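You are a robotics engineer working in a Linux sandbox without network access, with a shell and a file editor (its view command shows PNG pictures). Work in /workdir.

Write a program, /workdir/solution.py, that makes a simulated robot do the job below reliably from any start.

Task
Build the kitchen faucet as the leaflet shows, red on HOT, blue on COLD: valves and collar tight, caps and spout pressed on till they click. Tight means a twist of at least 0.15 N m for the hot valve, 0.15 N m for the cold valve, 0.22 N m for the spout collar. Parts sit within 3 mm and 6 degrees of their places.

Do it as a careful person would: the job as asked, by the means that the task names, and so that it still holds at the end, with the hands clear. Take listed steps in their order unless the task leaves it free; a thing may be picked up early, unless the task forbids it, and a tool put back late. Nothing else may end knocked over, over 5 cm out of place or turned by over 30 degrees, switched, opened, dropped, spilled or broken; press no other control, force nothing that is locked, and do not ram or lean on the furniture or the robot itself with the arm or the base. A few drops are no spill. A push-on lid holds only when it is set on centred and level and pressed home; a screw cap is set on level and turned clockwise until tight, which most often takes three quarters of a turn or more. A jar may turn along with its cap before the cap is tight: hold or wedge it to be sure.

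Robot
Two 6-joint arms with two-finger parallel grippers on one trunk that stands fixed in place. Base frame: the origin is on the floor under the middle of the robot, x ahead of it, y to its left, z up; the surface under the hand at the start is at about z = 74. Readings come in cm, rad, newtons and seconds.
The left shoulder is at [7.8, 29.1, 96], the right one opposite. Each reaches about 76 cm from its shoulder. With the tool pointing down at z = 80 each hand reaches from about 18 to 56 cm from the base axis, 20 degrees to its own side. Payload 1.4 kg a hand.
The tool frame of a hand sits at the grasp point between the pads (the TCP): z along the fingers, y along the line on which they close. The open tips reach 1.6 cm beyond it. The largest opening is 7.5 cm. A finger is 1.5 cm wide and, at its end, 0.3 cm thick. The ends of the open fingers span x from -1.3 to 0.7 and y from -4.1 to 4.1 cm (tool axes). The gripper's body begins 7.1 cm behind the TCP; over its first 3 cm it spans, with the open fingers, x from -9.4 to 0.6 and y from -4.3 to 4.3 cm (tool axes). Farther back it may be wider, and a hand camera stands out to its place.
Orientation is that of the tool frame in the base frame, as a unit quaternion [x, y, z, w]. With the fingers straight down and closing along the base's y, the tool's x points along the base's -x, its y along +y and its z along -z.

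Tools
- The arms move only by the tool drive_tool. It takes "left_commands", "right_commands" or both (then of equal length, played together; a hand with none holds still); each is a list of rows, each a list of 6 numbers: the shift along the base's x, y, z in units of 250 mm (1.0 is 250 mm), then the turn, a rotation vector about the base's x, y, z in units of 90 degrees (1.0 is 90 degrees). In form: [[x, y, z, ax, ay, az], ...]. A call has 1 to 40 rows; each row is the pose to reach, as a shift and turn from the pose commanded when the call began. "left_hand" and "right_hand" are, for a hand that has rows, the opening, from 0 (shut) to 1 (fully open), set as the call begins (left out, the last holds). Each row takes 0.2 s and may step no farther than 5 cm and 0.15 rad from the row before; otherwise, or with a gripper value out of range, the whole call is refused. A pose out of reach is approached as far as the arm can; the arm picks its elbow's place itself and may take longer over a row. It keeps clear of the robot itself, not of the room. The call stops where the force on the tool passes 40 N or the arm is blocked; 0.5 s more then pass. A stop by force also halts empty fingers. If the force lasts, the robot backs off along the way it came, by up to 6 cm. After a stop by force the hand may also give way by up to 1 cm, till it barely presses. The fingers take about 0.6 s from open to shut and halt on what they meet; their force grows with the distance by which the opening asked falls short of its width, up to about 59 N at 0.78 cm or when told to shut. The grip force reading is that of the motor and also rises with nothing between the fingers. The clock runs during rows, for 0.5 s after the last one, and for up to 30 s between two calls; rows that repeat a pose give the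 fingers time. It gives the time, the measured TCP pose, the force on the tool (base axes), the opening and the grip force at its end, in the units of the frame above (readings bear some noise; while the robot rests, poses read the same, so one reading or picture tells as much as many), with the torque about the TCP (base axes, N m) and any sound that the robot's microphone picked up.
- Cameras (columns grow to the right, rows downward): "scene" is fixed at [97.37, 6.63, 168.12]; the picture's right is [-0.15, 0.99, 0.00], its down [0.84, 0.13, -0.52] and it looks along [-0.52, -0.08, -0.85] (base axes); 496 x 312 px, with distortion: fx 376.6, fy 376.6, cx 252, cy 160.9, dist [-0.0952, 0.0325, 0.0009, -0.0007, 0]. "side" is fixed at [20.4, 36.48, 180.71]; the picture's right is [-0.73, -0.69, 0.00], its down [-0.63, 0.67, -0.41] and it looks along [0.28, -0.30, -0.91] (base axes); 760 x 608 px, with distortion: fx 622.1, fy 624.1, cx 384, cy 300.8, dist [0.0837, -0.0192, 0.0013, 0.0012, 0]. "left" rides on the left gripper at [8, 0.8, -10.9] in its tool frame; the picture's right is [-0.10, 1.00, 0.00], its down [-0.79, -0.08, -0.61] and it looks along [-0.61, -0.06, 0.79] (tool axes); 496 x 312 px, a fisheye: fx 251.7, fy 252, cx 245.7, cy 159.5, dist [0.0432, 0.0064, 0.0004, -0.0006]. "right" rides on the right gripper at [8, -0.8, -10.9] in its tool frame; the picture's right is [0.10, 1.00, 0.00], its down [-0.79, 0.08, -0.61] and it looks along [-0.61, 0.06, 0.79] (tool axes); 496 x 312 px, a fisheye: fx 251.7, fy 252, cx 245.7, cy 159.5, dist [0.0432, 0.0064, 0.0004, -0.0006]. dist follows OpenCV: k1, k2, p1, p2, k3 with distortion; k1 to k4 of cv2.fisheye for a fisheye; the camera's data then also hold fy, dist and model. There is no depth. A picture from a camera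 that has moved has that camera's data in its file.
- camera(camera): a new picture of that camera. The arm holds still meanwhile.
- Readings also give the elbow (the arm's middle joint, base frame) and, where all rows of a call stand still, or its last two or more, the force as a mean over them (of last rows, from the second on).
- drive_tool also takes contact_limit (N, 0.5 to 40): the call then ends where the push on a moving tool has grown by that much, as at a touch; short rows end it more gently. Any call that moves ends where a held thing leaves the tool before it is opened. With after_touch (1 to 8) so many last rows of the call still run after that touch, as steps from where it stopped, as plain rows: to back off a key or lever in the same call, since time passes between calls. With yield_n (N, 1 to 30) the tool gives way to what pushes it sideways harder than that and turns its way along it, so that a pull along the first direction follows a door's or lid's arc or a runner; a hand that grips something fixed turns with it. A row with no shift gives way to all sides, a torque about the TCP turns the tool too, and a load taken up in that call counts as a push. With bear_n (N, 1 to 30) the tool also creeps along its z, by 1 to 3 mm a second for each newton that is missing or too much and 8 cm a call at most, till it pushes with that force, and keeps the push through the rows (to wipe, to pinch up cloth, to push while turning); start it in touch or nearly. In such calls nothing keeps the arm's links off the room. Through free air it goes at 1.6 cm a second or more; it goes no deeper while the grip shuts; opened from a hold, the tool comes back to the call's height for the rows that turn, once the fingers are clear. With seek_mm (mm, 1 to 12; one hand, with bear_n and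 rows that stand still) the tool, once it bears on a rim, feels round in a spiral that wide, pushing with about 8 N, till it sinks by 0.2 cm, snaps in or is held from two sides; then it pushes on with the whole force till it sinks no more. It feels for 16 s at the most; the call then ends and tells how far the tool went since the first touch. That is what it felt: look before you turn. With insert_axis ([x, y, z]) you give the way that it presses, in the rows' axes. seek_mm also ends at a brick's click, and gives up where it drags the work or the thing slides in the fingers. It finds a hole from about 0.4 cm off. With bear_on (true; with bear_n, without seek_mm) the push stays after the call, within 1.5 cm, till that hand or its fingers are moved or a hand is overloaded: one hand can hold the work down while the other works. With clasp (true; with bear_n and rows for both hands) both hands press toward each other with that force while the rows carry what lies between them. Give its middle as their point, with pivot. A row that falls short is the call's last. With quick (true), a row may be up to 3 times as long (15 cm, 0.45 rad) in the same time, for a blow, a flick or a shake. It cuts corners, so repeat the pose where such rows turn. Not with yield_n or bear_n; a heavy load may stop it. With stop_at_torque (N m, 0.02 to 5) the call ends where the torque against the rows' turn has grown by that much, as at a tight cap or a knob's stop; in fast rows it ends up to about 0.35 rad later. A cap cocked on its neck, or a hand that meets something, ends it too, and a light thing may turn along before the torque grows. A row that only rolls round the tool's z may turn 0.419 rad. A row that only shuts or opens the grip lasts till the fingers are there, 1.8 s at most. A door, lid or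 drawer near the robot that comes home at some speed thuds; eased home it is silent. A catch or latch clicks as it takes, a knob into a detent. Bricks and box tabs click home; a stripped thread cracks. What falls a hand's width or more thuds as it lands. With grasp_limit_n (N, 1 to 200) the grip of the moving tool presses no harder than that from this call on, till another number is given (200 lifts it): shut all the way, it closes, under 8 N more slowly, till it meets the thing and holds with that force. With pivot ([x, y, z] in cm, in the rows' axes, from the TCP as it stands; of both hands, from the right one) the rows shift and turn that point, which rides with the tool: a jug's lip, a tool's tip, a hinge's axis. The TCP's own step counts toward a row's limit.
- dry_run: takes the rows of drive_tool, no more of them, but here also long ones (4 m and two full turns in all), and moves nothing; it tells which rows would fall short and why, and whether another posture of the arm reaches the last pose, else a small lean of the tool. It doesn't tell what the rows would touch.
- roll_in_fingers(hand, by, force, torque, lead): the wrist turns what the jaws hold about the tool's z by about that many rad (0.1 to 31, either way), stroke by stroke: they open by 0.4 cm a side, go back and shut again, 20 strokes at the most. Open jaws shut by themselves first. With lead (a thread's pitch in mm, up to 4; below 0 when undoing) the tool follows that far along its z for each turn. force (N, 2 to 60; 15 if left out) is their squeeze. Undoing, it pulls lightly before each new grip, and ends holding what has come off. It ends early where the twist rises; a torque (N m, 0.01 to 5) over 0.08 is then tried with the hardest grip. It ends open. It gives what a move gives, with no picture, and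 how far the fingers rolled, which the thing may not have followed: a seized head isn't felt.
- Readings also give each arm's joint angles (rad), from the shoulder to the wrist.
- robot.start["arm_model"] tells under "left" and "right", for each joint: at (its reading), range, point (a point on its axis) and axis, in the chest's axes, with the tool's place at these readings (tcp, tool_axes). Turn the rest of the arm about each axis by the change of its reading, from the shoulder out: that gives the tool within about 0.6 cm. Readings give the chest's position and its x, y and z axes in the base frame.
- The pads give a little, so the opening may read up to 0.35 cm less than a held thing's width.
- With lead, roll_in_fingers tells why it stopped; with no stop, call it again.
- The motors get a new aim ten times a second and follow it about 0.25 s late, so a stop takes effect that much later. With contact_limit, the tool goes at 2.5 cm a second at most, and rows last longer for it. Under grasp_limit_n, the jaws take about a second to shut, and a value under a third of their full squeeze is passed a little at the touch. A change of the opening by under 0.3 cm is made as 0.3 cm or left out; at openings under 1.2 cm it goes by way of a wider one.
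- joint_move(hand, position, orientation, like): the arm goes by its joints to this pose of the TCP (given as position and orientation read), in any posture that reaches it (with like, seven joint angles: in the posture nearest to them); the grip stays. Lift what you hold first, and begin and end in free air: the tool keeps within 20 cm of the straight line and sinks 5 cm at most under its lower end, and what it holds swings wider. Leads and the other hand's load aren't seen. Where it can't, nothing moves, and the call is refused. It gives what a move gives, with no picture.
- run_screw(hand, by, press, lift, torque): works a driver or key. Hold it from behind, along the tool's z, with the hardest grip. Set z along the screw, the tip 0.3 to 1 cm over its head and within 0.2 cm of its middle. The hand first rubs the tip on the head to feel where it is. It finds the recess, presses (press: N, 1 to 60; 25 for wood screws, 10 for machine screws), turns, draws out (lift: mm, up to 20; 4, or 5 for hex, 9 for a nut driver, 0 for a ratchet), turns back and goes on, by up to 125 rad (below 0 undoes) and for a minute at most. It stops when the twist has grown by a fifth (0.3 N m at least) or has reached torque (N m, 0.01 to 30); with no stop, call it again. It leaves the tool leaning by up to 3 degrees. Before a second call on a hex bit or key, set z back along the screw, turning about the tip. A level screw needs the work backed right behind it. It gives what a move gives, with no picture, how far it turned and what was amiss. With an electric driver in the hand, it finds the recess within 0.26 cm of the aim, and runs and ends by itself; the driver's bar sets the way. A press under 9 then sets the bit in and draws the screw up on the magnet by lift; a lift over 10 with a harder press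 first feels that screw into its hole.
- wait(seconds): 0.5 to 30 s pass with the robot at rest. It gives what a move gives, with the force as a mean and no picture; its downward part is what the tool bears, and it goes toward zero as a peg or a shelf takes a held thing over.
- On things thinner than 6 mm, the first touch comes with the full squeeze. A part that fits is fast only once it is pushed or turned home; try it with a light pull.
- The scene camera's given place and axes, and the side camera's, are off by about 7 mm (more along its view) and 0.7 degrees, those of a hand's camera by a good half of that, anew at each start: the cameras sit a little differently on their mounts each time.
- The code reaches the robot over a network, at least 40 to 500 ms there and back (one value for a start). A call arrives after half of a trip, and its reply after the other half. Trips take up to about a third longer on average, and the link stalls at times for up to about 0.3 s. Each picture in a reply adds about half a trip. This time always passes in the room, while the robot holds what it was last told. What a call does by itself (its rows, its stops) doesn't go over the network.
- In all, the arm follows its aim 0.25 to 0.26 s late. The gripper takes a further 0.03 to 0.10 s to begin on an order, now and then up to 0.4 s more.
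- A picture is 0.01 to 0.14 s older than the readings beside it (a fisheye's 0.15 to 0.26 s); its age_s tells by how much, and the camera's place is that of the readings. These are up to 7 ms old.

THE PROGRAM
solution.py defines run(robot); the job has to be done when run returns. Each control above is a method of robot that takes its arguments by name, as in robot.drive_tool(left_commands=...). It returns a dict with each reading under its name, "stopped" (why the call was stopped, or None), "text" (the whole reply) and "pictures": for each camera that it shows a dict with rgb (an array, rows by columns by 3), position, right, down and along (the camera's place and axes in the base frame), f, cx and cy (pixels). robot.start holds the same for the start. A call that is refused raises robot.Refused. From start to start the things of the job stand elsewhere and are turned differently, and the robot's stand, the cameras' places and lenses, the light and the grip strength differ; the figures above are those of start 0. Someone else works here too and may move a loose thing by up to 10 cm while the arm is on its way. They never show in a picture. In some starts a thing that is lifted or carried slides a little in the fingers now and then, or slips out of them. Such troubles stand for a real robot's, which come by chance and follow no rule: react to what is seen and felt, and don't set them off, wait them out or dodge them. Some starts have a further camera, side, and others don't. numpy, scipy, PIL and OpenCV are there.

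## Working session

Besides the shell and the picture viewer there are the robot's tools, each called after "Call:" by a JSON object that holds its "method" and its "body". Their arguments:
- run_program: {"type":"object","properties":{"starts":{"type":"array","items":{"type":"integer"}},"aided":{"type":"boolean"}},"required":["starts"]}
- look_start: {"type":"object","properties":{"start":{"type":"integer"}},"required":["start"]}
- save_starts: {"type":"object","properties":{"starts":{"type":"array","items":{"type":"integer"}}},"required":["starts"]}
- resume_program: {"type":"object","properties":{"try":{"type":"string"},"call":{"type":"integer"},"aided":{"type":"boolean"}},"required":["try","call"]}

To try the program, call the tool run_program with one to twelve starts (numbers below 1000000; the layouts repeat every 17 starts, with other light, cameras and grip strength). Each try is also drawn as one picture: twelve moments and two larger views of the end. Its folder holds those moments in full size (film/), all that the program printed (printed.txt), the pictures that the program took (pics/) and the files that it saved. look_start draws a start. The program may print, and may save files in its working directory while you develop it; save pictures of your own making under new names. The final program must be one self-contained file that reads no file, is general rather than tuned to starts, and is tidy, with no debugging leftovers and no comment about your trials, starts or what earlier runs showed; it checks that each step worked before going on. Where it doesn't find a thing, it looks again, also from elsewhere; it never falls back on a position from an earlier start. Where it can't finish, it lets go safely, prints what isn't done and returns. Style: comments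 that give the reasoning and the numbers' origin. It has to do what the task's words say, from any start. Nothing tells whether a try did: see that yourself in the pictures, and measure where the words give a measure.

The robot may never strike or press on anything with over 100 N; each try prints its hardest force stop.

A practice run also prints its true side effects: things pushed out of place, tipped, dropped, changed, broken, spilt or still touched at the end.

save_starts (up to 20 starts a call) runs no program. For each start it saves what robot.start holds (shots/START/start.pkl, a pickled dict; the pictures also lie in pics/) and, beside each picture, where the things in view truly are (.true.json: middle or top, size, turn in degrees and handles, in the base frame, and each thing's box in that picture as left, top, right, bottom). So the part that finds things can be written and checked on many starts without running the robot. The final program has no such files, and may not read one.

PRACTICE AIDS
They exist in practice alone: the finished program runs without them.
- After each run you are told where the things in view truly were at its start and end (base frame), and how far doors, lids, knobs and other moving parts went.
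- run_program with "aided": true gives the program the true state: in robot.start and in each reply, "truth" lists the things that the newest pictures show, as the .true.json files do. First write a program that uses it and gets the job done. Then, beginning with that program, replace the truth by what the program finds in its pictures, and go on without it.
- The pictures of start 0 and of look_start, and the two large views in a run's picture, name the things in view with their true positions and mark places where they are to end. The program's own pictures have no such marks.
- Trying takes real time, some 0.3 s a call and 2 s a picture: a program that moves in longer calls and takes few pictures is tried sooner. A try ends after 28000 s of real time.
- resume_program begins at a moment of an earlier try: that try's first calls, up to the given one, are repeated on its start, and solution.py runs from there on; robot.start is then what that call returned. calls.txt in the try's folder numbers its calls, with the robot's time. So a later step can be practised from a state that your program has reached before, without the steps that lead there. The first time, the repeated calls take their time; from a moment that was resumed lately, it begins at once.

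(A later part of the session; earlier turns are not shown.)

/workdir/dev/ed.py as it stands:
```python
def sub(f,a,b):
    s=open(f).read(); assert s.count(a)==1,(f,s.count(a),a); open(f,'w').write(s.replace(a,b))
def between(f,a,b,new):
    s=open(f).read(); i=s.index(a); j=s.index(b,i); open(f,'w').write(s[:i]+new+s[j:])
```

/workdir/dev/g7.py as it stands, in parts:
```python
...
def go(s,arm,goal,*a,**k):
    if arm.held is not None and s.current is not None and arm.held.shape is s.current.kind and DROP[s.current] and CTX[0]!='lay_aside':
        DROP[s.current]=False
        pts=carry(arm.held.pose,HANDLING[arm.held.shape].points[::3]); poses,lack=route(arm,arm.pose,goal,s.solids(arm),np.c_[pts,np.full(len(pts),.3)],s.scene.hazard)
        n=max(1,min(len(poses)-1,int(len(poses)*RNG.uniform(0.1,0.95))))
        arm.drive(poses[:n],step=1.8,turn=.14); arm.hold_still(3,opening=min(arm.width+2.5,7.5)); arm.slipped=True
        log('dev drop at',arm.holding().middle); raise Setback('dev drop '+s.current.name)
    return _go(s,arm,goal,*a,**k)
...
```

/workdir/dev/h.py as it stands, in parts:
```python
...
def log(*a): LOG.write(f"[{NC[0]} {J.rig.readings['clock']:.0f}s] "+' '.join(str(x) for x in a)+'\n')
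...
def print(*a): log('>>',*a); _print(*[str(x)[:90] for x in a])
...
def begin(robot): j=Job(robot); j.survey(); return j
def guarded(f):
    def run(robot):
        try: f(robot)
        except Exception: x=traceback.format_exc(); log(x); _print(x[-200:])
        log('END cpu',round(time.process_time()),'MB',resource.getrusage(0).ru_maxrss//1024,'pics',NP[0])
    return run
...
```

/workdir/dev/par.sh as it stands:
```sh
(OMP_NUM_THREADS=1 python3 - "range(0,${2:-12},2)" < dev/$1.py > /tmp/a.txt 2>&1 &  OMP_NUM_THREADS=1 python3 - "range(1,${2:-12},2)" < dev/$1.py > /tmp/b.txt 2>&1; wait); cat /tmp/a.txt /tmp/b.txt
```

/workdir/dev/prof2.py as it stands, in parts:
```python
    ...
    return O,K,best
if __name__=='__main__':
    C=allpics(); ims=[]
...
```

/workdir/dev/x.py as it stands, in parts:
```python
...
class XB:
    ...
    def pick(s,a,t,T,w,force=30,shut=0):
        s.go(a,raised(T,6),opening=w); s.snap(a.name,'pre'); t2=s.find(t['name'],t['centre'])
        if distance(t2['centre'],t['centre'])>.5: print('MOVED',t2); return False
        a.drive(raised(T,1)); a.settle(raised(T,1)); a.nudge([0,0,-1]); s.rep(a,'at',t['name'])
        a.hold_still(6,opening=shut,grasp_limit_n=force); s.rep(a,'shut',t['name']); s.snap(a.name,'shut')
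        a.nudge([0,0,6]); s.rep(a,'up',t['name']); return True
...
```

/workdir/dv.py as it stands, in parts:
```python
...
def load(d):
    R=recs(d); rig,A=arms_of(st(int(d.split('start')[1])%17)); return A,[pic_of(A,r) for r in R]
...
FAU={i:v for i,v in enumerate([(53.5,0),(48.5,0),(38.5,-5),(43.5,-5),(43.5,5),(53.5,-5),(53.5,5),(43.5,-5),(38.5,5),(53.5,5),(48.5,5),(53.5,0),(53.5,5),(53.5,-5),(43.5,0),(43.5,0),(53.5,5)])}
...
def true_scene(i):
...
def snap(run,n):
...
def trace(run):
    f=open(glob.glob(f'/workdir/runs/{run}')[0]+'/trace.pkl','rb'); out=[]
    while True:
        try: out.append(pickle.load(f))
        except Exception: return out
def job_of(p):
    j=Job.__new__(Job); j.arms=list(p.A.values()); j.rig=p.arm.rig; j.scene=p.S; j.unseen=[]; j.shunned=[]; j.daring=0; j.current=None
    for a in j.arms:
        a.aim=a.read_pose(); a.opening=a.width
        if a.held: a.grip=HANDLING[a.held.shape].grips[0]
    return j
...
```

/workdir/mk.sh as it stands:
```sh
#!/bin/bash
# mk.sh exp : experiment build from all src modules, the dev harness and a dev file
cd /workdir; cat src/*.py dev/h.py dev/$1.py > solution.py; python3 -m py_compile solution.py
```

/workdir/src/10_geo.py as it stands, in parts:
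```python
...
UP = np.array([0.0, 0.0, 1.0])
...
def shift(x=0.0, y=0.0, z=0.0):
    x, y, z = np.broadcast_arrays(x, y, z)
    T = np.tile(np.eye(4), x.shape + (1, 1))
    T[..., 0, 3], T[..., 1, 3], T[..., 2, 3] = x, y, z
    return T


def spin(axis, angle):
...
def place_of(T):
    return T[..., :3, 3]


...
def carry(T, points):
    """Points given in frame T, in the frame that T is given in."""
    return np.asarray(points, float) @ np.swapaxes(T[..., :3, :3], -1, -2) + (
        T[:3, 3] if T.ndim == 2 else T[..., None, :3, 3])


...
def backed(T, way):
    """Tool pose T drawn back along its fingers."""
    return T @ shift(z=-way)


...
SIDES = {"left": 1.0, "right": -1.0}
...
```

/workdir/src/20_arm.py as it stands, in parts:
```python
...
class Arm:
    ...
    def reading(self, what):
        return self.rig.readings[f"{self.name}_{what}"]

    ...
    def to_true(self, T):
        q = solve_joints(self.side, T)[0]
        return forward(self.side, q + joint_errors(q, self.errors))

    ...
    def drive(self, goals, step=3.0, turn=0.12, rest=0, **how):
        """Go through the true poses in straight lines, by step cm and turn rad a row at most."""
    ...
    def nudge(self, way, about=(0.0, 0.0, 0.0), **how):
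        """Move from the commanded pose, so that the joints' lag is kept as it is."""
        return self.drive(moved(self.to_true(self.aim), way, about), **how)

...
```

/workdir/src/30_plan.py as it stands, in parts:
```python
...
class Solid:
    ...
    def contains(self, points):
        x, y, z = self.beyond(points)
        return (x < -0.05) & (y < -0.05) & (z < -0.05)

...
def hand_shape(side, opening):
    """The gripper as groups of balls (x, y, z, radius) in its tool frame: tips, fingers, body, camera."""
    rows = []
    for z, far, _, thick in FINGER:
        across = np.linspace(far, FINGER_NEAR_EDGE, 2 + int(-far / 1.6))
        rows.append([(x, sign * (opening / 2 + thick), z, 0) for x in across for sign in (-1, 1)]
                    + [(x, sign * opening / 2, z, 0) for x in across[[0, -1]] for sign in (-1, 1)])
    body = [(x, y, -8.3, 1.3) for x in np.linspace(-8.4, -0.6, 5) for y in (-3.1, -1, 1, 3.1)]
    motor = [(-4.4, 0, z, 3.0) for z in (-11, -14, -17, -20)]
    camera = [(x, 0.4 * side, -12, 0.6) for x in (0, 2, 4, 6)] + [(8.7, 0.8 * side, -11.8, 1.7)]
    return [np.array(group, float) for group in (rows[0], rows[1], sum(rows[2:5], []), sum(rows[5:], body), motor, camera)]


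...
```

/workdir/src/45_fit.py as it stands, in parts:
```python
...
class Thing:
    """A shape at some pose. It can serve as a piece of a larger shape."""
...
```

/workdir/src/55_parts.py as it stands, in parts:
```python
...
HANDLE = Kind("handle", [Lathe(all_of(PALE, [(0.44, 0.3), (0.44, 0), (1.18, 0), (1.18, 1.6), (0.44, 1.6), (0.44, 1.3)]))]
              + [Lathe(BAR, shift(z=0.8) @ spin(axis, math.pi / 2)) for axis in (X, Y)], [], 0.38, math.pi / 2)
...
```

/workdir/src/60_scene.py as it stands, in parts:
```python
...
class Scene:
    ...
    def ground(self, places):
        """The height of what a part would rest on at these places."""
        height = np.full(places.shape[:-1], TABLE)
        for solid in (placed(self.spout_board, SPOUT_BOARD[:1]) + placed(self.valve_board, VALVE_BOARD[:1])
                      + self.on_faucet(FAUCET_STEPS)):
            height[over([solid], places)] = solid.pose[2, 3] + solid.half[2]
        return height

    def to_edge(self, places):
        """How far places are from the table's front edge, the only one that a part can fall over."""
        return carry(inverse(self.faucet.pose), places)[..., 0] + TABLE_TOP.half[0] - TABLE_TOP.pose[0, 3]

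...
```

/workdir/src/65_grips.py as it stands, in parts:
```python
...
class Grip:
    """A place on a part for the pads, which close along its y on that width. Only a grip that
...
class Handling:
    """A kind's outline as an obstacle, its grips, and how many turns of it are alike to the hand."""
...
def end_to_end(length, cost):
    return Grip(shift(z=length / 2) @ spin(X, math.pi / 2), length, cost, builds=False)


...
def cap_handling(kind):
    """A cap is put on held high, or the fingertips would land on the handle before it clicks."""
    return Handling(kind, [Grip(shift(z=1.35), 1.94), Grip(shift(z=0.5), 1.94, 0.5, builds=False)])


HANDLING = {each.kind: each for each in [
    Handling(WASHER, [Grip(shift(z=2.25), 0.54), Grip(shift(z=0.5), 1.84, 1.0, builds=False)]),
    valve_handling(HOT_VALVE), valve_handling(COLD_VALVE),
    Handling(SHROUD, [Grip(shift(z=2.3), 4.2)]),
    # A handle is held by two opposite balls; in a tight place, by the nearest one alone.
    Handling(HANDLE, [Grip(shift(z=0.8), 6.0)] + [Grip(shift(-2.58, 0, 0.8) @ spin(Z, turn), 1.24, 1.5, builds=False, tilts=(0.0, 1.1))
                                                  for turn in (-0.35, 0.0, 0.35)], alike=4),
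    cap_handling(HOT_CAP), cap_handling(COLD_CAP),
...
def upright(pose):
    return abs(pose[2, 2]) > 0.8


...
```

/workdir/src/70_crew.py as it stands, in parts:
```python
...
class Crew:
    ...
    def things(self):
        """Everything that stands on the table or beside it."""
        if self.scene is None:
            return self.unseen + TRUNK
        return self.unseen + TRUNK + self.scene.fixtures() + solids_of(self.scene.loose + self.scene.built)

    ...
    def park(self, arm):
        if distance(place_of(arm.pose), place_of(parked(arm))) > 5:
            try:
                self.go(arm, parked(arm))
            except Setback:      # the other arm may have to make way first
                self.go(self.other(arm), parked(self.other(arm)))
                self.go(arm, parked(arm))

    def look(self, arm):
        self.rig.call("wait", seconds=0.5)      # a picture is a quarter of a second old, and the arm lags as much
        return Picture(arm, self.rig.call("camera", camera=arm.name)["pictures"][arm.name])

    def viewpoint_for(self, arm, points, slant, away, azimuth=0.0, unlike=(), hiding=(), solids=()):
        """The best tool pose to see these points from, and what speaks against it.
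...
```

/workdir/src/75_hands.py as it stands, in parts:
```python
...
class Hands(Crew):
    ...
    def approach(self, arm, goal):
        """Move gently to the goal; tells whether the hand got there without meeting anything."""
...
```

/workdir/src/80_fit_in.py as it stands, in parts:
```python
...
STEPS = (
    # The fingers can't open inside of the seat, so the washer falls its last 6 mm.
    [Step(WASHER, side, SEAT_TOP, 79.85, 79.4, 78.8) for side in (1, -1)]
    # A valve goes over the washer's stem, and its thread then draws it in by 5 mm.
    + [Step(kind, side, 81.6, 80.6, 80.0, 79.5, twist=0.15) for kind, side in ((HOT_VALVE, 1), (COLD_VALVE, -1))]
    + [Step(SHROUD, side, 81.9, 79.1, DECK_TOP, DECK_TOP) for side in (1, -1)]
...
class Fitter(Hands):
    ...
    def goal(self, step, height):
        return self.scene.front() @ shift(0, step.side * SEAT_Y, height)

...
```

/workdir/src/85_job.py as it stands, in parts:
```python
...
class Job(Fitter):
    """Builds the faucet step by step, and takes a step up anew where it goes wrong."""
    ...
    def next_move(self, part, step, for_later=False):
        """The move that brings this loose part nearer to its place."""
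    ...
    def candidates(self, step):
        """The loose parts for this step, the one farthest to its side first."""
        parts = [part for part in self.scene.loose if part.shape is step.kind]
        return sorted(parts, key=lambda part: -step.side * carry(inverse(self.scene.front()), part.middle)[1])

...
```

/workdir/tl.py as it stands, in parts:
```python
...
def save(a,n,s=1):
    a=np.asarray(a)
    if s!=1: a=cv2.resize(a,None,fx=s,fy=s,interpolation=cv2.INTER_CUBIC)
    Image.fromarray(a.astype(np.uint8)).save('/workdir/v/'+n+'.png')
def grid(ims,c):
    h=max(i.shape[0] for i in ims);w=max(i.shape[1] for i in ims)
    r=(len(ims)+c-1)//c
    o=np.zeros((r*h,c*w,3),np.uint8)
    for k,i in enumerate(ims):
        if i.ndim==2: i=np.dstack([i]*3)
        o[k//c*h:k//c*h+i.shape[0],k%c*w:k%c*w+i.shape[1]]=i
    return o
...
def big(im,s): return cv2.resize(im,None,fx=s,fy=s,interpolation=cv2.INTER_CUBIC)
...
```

View /workdir/v/s.png

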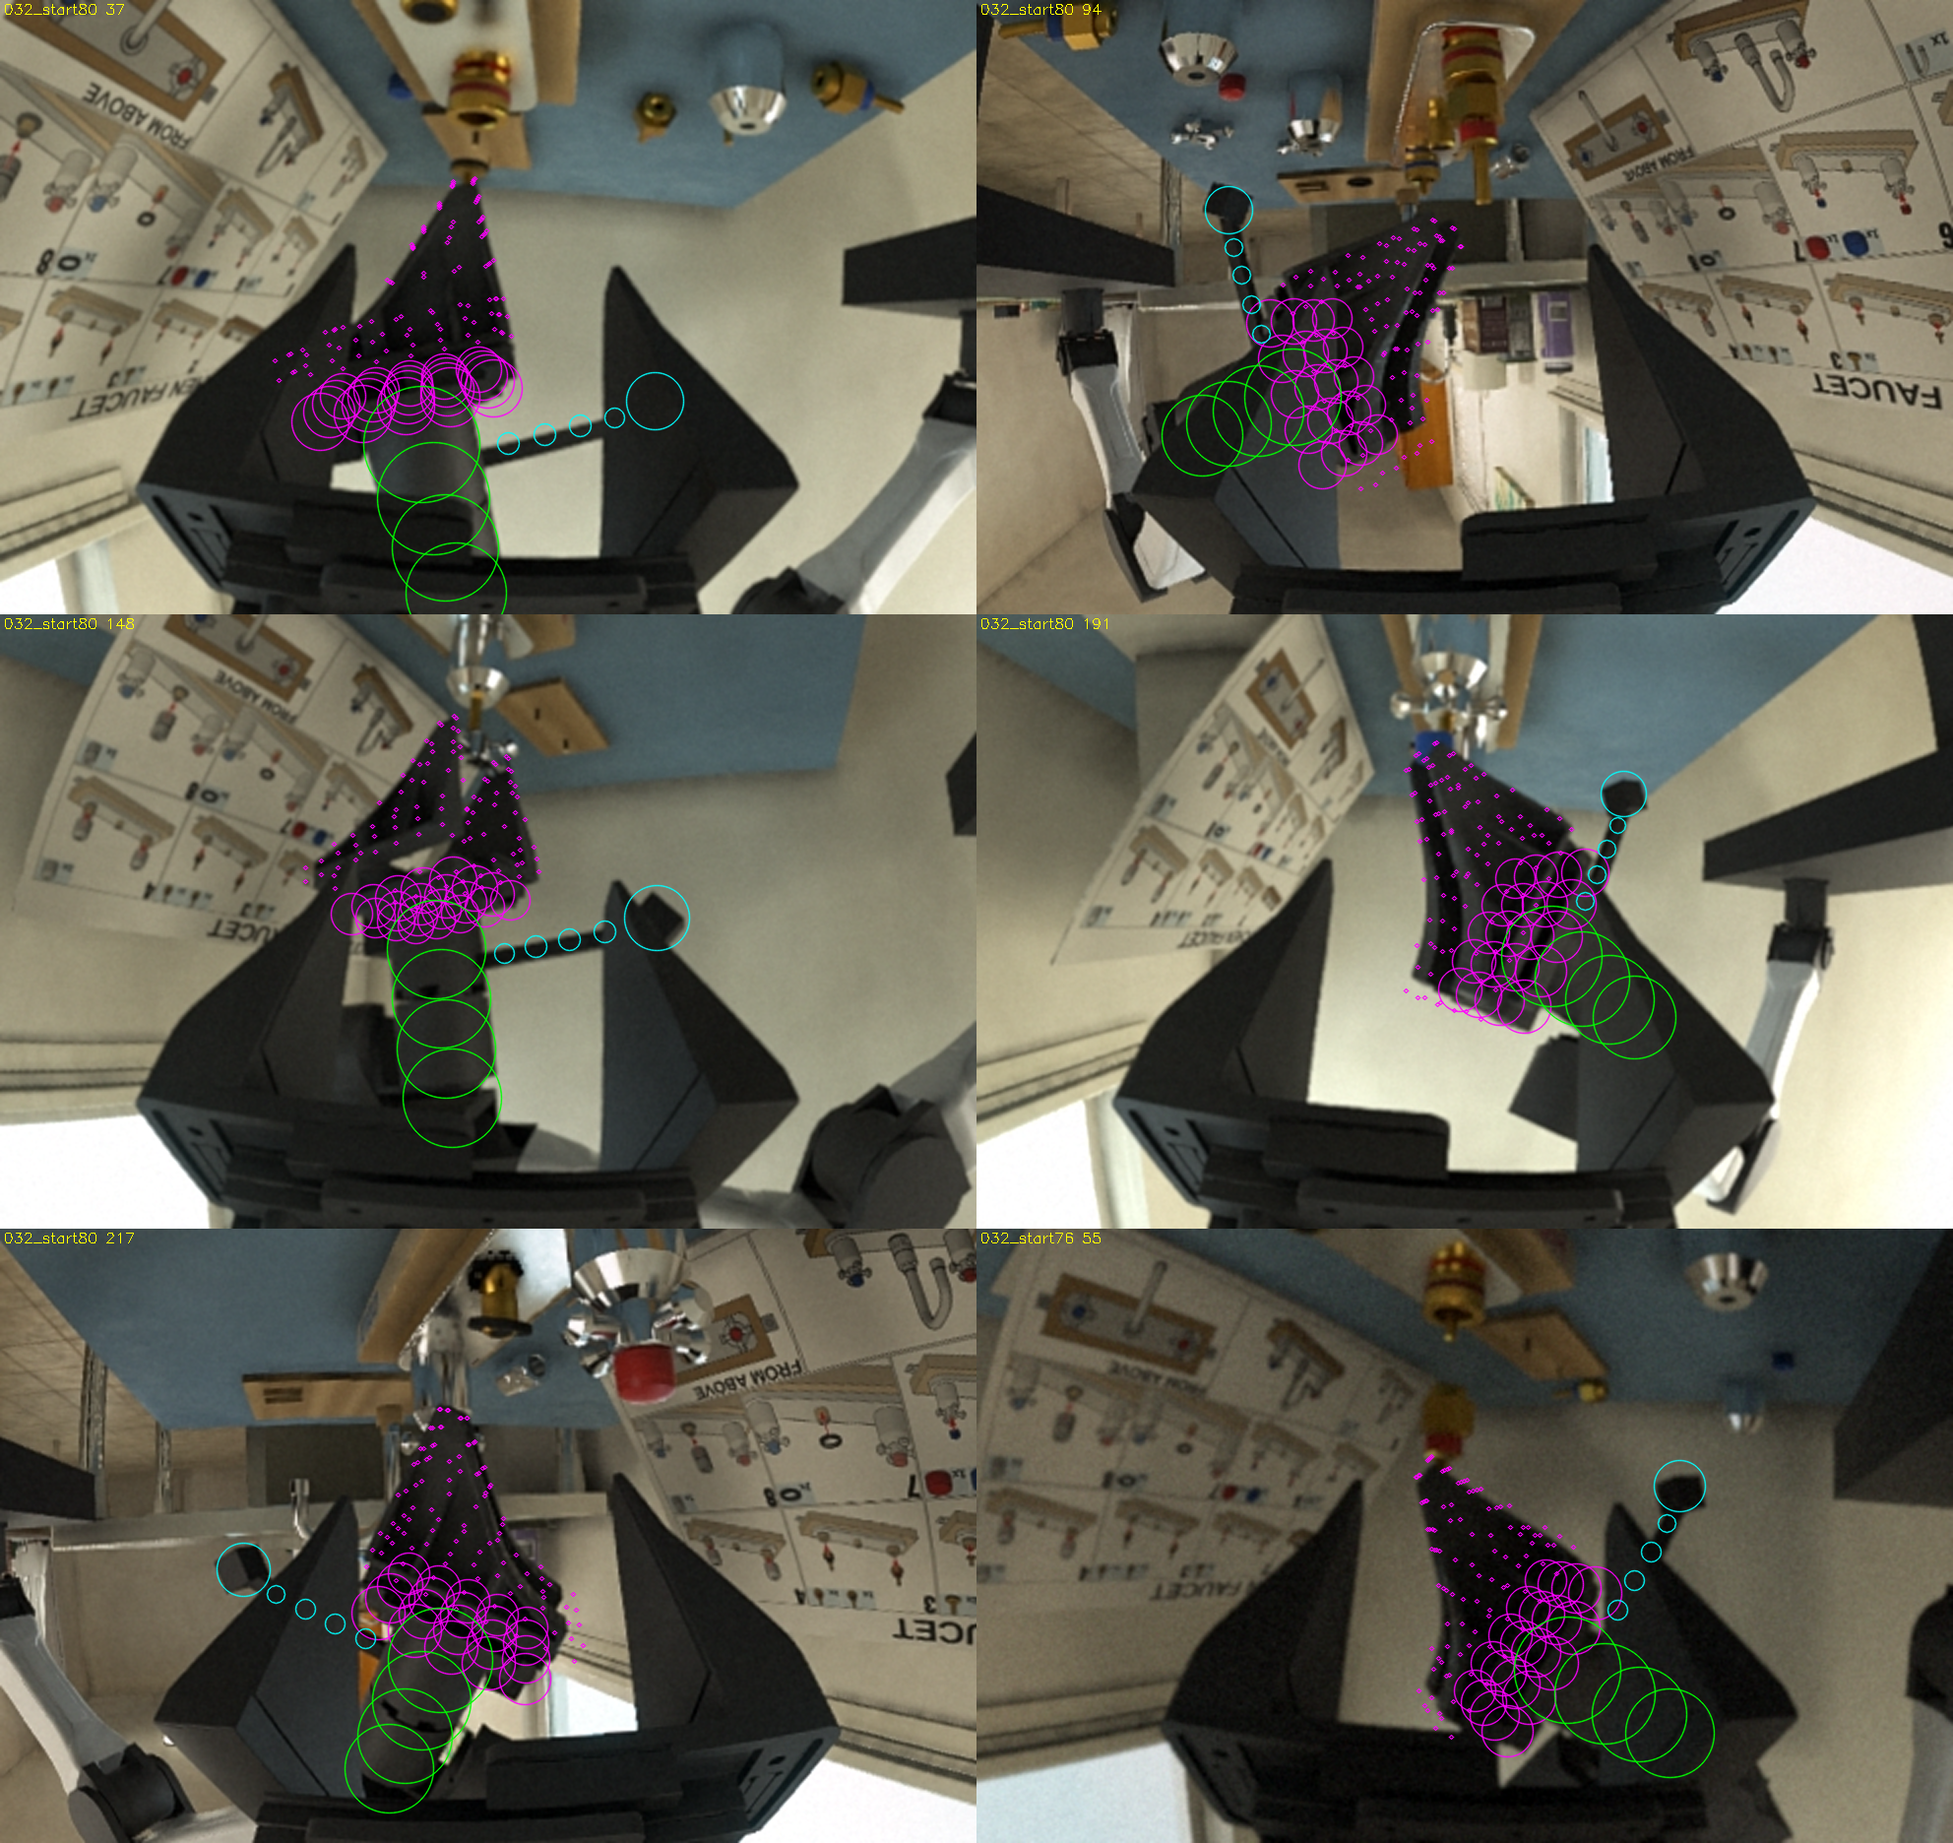

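```bash
cd /workdir; cat > dev/p6.py <<'E'
from dv import *
# parts dropped along their routes: how often can't they be planned for?
OUT=[]
for i in eval(sys.argv[1]):
    rng=np.random.default_rng(i)
    S,A=true_scene(i); j=Job.__new__(Job); j.arms=list(A.values()); j.rig=j.arms[0].rig; j.scene=S; j.unseen=[]; j.shunned=[]; j.daring=0; costs=[]
    for step in STEPS[:-1]:
        part=j.candidates(step)[0]; S.loose.remove(part); goal=place_of(j.goal(step,step.entry+2.3))
        for _ in range(3):
            while True:
                u=rng.uniform(); at=part.middle+u*(goal-part.middle); h=4+(goal[2]-74)*u**2
                xy=at[:2]+rng.normal(size=2)*.45*h
                rest=step.kind.rests[rng.integers(len(step.kind.rests))]; g=S.ground(xy[None])[0]
                q=Thing(step.kind,shift(*xy,g)@spin(Z,rng.uniform(0,6.28))@rest); P=carry(q.pose,HANDLING[step.kind].points)
                if S.to_edge(q.middle)>1 and np.ptp(S.ground(P))==0 and not any(s.contains(P+.1*UP).any() for s in j.things()): break
            S.loose.append(q); m=j.next_move(q,step); S.loose.remove(q); costs.append(m.cost)
            OUT.append((i,STEPS.index(step),q.pose,m.cost))
            if m.cost>12: print(i,FAU[i],step.name,np.round(q.middle-(*FAU[i],74),1),'up' if upright(q.pose) else 'lying',round(m.cost,1),flush=True)
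        S.built.append(Thing(step.kind,j.goal(step,step.seated)))
    c=np.array(costs); print('#',i,len(c),(c>7).sum(),(c>12).sum(),(c>30).sum(),flush=True)
pickle.dump(OUT,open(f'/workdir/v/p6_{OUT[0][0]}.pkl','wb'))
E
time sh dev/par.sh p6 17
```

```text
0 (53.5, 0) hot cap [ 6.7 -7.2  0.8] up 133.6
0 (53.5, 0) seal [-0.1 -0.3  4.6] up 24.5
# 0 36 5 2 1
2 (38.5, -5) cold cap [-6.  -3.6  1. ] lying inf
# 2 36 3 1 1
# 4 36 5 0 0
6 (53.5, 5) hot washer [ 6.8 16.2  0.6] lying 13.0
6 (53.5, 5) hot washer [ 3.6 36.9  0.6] lying 13.9
6 (53.5, 5) hot washer [ 8.8 14.4  0.6] lying 13.5
# 6 36 6 3 0
8 (38.5, 5) hot washer [-13.1  17.3   0.6] lying 13.9
8 (38.5, 5) hot cap [-6.7  7.6  0.7] up 12.9
8 (38.5, 5) cold cap [14.6  3.   0.8] up 21.9
8 (38.5, 5) collar [7.  6.3 2.4] up 84.1
# 8 36 7 4 1
# 10 36 4 0 0
12 (53.5, 5) cold washer [-10.7  13.1   0.6] lying 14.1
12 (53.5, 5) cold cap [ 7.5 13.6  0.7] up 15.2
# 12 36 3 2 0
14 (43.5, 0) hot cap [ 6.1 -6.2  1. ] lying inf
# 14 36 5 1 1
16 (53.5, 5) cold washer [ 6.4 -4.4  0.6] lying inf
16 (53.5, 5) hot cap [11.6 -3.   0.7] up 27.3
# 16 36 5 2 1
1 (48.5, 0) hot washer [19.9 30.1  0.6] lying 14.2
# 1 36 5 1 0
3 (43.5, -5) cold cap [-5.9 -5.2  0.7] up 92.5
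# 3 36 6 1 1
5 (53.5, -5) hot washer [-6.9 13.9  0.6] lying 13.3
5 (53.5, -5) cold valve [-6.5 -1.8  1.3] lying inf
5 (53.5, -5) cold cap [  3.9 -12.4   3.9] up 116.8
5 (53.5, -5) cold cap [ 7.3 -9.9  1. ] lying 12.4
# 5 36 5 4 2
7 (43.5, -5) hot washer [-2.8 16.6  0.6] lying inf
# 7 36 3 1 1
9 (53.5, 5) seal [11.6 -2.7  0.2] up 35.8
# 9 36 4 1 1
# 11 36 4 0 0
13 (53.5, -5) hot washer [-16.   17.5   0.6] lying 13.3
13 (53.5, -5) cold washer [8.2 7.7 0.6] lying 12.8
# 13 36 4 2 0
15 (43.5, 0) cold cap [ -6.  -12.9   0.8] up 23.8
# 15 36 5 1 0
real	8m30.020s
user	14m19.472s
sys	0m0.880s
```

```bash
cd /workdir; cp -r src src_old11; python3 - <<'E'
exec(open('dev/ed.py').read())
sub('src/30_plan.py','''    body = [(x, y, -8.3, 1.3) for x in np.linspace(-8.4, -0.6, 5) for y in (-3.1, -1, 1, 3.1)]
''','''    body = [(x, y, -8.3, 1.3) for x in np.linspace(-8.4, -0.6, 5) for y in (-3.1, -1, 1, 3.1)]
    body += [(x, y, -6.2, 0) for x in (-9.4, -4.4, 0.6) for y in (-2, 0, 2)]      # the racks between the fingers
''')
sub('src/65_grips.py','''[Grip(shift(z=1.35), 1.94), Grip(shift(z=0.5), 1.94, 0.5, builds=False)])''','''[Grip(shift(z=1.35), 1.94), Grip(shift(z=0.5), 1.94, 0.5, builds=False), end_to_end(1.5, 2.0)])''')
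sub('src/65_grips.py','''Grip(shift(z=0.5), 1.84, 1.0, builds=False)]),''','''Grip(shift(z=0.5), 1.84, 1.0, builds=False), end_to_end(2.8, 3.0)]),''')
sub('src/65_grips.py','''[Grip(shift(z=2.3), 4.2)]),''','''[Grip(shift(z=2.3), 4.2), end_to_end(5.2, 2.0)]),''')
sub('src/65_grips.py','''    # A handle is held by two opposite balls; in a tight place, by the nearest one alone.
    Handling(HANDLE, [Grip(shift(z=0.8), 6.0)] + [Grip(shift(-2.58, 0, 0.8) @ spin(Z, turn), 1.24, 1.5, builds=False, tilts=(0.0, 1.1))
                                                  for turn in (-0.35, 0.0, 0.35)], alike=4),''','''    # A handle is held by two opposite balls; in a tight place, between its spokes or by the nearest ball alone.
    Handling(HANDLE, [Grip(shift(z=0.8), 6.0), Grip(shift(z=0.8) @ spin(Z, math.pi / 4), 3.1, 1.0, builds=False, tilts=(-0.3, 0.45))]
             + [Grip(shift(-2.58, 0, 0.8) @ spin(Z, turn), 1.24, 1.5, builds=False, tilts=(0.0, 1.1)) for turn in (-0.35, 0.0, 0.35)], alike=4),''')
E
cat > dev/p7.py <<'E'
from dv import *
# the hard cases of p6 anew
OUT=pickle.load(open('/workdir/v/p6_0.pkl','rb'))+pickle.load(open('/workdir/v/p6_1.pkl','rb'))
def case(i,k,pose):
    S,A=true_scene(i); j=Job.__new__(Job); j.arms=list(A.values()); j.rig=j.arms[0].rig; j.scene=S; j.unseen=[]; j.shunned=[]; j.daring=0
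    for step in STEPS[:k+1]:
        S.loose.remove(j.candidates(step)[0])
        if step is not STEPS[k]: S.built.append(Thing(step.kind,j.goal(step,step.seated)))
    q=Thing(step.kind,pose); S.loose.append(q); return j,q,step
if __name__=='__main__':
  for i,k,pose,c in OUT:
    if c>12 and i in eval(sys.argv[1]):
        j,q,step=case(i,k,pose); m=j.next_move(q,step)
        print(i,step.name,np.round(q.middle-(*FAU[i],74),1),'up' if upright(q.pose) else 'lying',round(c,1),'->',round(m.cost,1),m.arm and HANDLING[q.shape].grips.index(m.grip),flush=True)
E
time sh dev/par.sh p7 17; python3 - <<'E'
from dv import *
for run,n in (('032_start76',126),('032_start85',190)):
    p=snap(run,n); j=job_of(p); step=[s for s in STEPS if s.kind is HANDLE][run[-1]=='5']
    q=j.candidates(step)[0]; m=j.next_move(q,step); print(q.middle,m.cost,m.arm and (m.arm.name,HANDLING[HANDLE].grips.index(m.grip),m.pick[:3,2]))
E
```

```text
0 hot cap [ 6.7 -7.2  0.8] up 133.6 -> 133.6 1
0 seal [-0.1 -0.3  4.6] up 24.5 -> 24.5 1
2 cold cap [-6.  -3.6  1. ] lying inf -> inf None
6 hot washer [ 6.8 16.2  0.6] lying 13.0 -> 13.0 1
6 hot washer [ 3.6 36.9  0.6] lying 13.9 -> 13.9 1
6 hot washer [ 8.8 14.4  0.6] lying 13.5 -> 13.5 1
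8 hot washer [-13.1  17.3   0.6] lying 13.9 -> 13.9 1
8 hot cap [-6.7  7.6  0.7] up 12.9 -> 12.9 0
8 cold cap [14.6  3.   0.8] up 21.9 -> 21.9 1
8 collar [7.  6.3 2.4] up 84.1 -> 84.1 0
12 cold washer [-10.7  13.1   0.6] lying 14.1 -> 14.1 0
12 cold cap [ 7.5 13.6  0.7] up 15.2 -> 15.2 0
14 hot cap [ 6.1 -6.2  1. ] lying inf -> 11.9 2
16 cold washer [ 6.4 -4.4  0.6] lying inf -> inf None
16 hot cap [11.6 -3.   0.7] up 27.3 -> 27.3 0
1 hot washer [19.9 30.1  0.6] lying 14.2 -> 14.2 1
3 cold cap [-5.9 -5.2  0.7] up 92.5 -> 92.5 0
5 hot washer [-6.9 13.9  0.6] lying 13.3 -> 13.3 1
5 cold valve [-6.5 -1.8  1.3] lying inf -> inf None
5 cold cap [  3.9 -12.4   3.9] up 116.8 -> 119.9 1
5 cold cap [ 7.3 -9.9  1. ] lying 12.4 -> 12.4 0
7 hot washer [-2.8 16.6  0.6] lying inf -> inf None
9 seal [11.6 -2.7  0.2] up 35.8 -> 35.8 3
13 hot washer [-16.   17.5   0.6] lying 13.3 -> 13.3 0
13 cold washer [8.2 7.7 0.6] lying 12.8 -> 12.8 1
15 cold cap [ -6.  -12.9   0.8] up 23.8 -> 23.8 1
[20.94 -9.97 74.96] 5.488847293078489 ('left', 0, array([-0.48, -0.14, -0.87]))
[ 32.62 -19.77  74.83] 1.0315314254995351 ('right', 0, array([ 0.02,  0.26, -0.97]))
real	1m21.017s
user	2m19.451s
sys	0m0.322s
```

```bash
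cd /workdir; cp src_old11/65_grips.py src/; python3 - <<'E'
from dv import *
T=trace('032_start76'); t=[t for t in T if t['n']==720][0]; pickle.dump(t['aim'],open('v/aim76.pkl','wb'))
E
cat > dev/g8.py <<'E'

def run(robot):
    from PIL import Image
    j=begin(robot); a,o=j.arms; goal=a.to_true(pickle.load(open('/workdir/v/aim76.pkl','rb')))
    j.park(o); j.go(a,backed(goal,4.5),opening=7.5)
    ok=j.approach(a,goal); log('ok',ok,place_of(a.pose)-place_of(goal))
    for k in range(4):
        a.nudge(-0.2*UP,rest=2); log(place_of(a.pose)-place_of(goal),a.reading('force'),a.reading('ft_torque'))
    for c in robot.start['pictures']:
        Image.fromarray(robot.camera(camera=c)['pictures'][c]['rgb']).save(f'my_{c}.png')
    j.look(a)
    pics=[]
    for pt in (carry(goal,(0,0,1)),carry(goal,(-9,0,-6)),carry(goal,(8,0,-12))):
        try:
            tool,cost=j.viewpoint_for(o,np.array([pt]),1.1,20,0.0); log('view',cost); j.go(o,tool); j.look(o)
        except Setback as e: log(e)
    a.drive(backed(goal,5))
run=guarded(run)
E
./mk.sh g8
```

```text
(no output)
```

Call:
{"method": "run_program", "body": {"starts": [76], "aided": true}}

```text
start 76: the program ran to its end; ended at 43 s after 25 calls; force stops 0; side effects: none; picture: runs/033_start76/film.png
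truly, at the start (base frame, cm): jumper washer middle [18.7, 13.6, 75.4], turned -109.0 degrees; valve shroud middle [24.8, 47.0, 76.6], turned 26.0 degrees; cross handle middle [25.3, -31.0, 74.8], turned -173.0 degrees; jumper washer middle [23.4, 30.3, 75.4], turned -149.0 degrees; valve shroud middle [25.1, 18.7, 76.6], turned 65.0 degrees; cross handle middle [21.3, -9.8, 74.8], turned -75.0 degrees; spout seal middle [25.7, -7.0, 74.2], turned -61.0 degrees; hot valve middle [49.5, 36.1, 75.3], turned -97.0 degrees; hot index cap middle [24.4, 1.5, 74.8], turned 110.0 degrees; cold valve middle [42.0, 44.6, 75.3], turned 12.0 degrees; cold index cap middle [21.1, 39.2, 74.8], turned -131.0 degrees; spout collar middle [30.3, 8.2, 75.7], turned -168.0 degrees; swan neck spout middle [47.4, -27.2, 83.5], turned -91.0 degrees; valve board middle [41.5, 34.0, 75.2], turned -90.0 degrees; spout board middle [46.6, -24.2, 75.6], turned -91.0 degrees; faucet leaflet middle [65.2, 18.0, 87.3], turned -93.0 degrees
truly, at the end (base frame, cm): jumper washer middle [18.7, 13.6, 75.4], turned -109.0 degrees; valve shroud middle [24.8, 47.0, 76.6], turned 26.0 degrees; cross handle middle [25.3, -31.0, 74.8], turned -173.0 degrees; jumper washer middle [23.4, 30.3, 75.4], turned -149.0 degrees; valve shroud middle [25.1, 18.7, 76.6], turned 65.0 degrees; cross handle middle [21.3, -9.8, 74.8], turned -75.0 degrees; spout seal middle [25.7, -7.0, 74.2], turned -61.0 degrees; hot valve middle [49.5, 36.1, 75.3], turned -97.0 degrees; hot index cap middle [24.4, 1.5, 74.8], turned 110.0 degrees; cold valve middle [42.0, 44.6, 75.3], turned 12.0 degrees; cold index cap middle [21.1, 39.2, 74.8], turned -131.0 degrees; spout collar middle [30.3, 8.2, 75.7], turned -168.0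 degrees; swan neck spout middle [47.4, -27.2, 83.5], turned -91.0 degrees; spout board middle [46.6, -24.2, 75.6], turned -91.0 degrees
```

```bash
cd /workdir; cat runs/033_start76/log.txt | cut -c1-200; ls runs/033_start76; python3 - <<'E'
from dv import *
import os
ims=[snap('033_start76',n).rgb for n in range(1,9) if os.path.exists(f'runs/033_start76/snap{n:04d}.pkl') and pickle.load(open(f'runs/033_start76/snap{n:04d}.pkl','rb'))['cam'] in SIDES]
sc=cv2.imread('runs/033_start76/my_scene.png')[...,::-1]
save(grid([big(i,2) for i in ims+[np.ascontiguousarray(sc)]],2),'s')
E
```

```text
[5 13s]    approach FAILED [0.38 0.1  0.84]
[5 13s] ok False [0.38 0.1  0.84]
[6 14s] [0.41 0.09 0.81] [-1.3, 2.8, 2.8] [-0.04, -0.29, 0.07]
[7 16s] [0.4  0.1  0.78] [-2.4, 3.2, 6.5] [-0.07, -0.65, 0.18]
[8 17s] [0.4  0.1  0.75] [-1.9, 2.1, 8.6] [-0.08, -1.05, 0.2]
[9 19s] [0.41 0.08 0.68] [-1.7, 3.2, 10.6] [-0.11, -1.44, 0.3]
[11 22s] view 1.4135566458869573
[14 29s] view 1.5767882376508746
[17 33s] view 0.042379701158982236
[21 43s] END cpu 2 MB 136 pics 4
calls.txt
film
film.png
log.txt
my_left.png
my_right.png
my_scene.png
my_side.png
pics
printed.txt
snap0001.pkl
snap0002.pkl
snap0003.pkl
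snap0004.pkl
solution.py
start.pkl
trace.pkl
```

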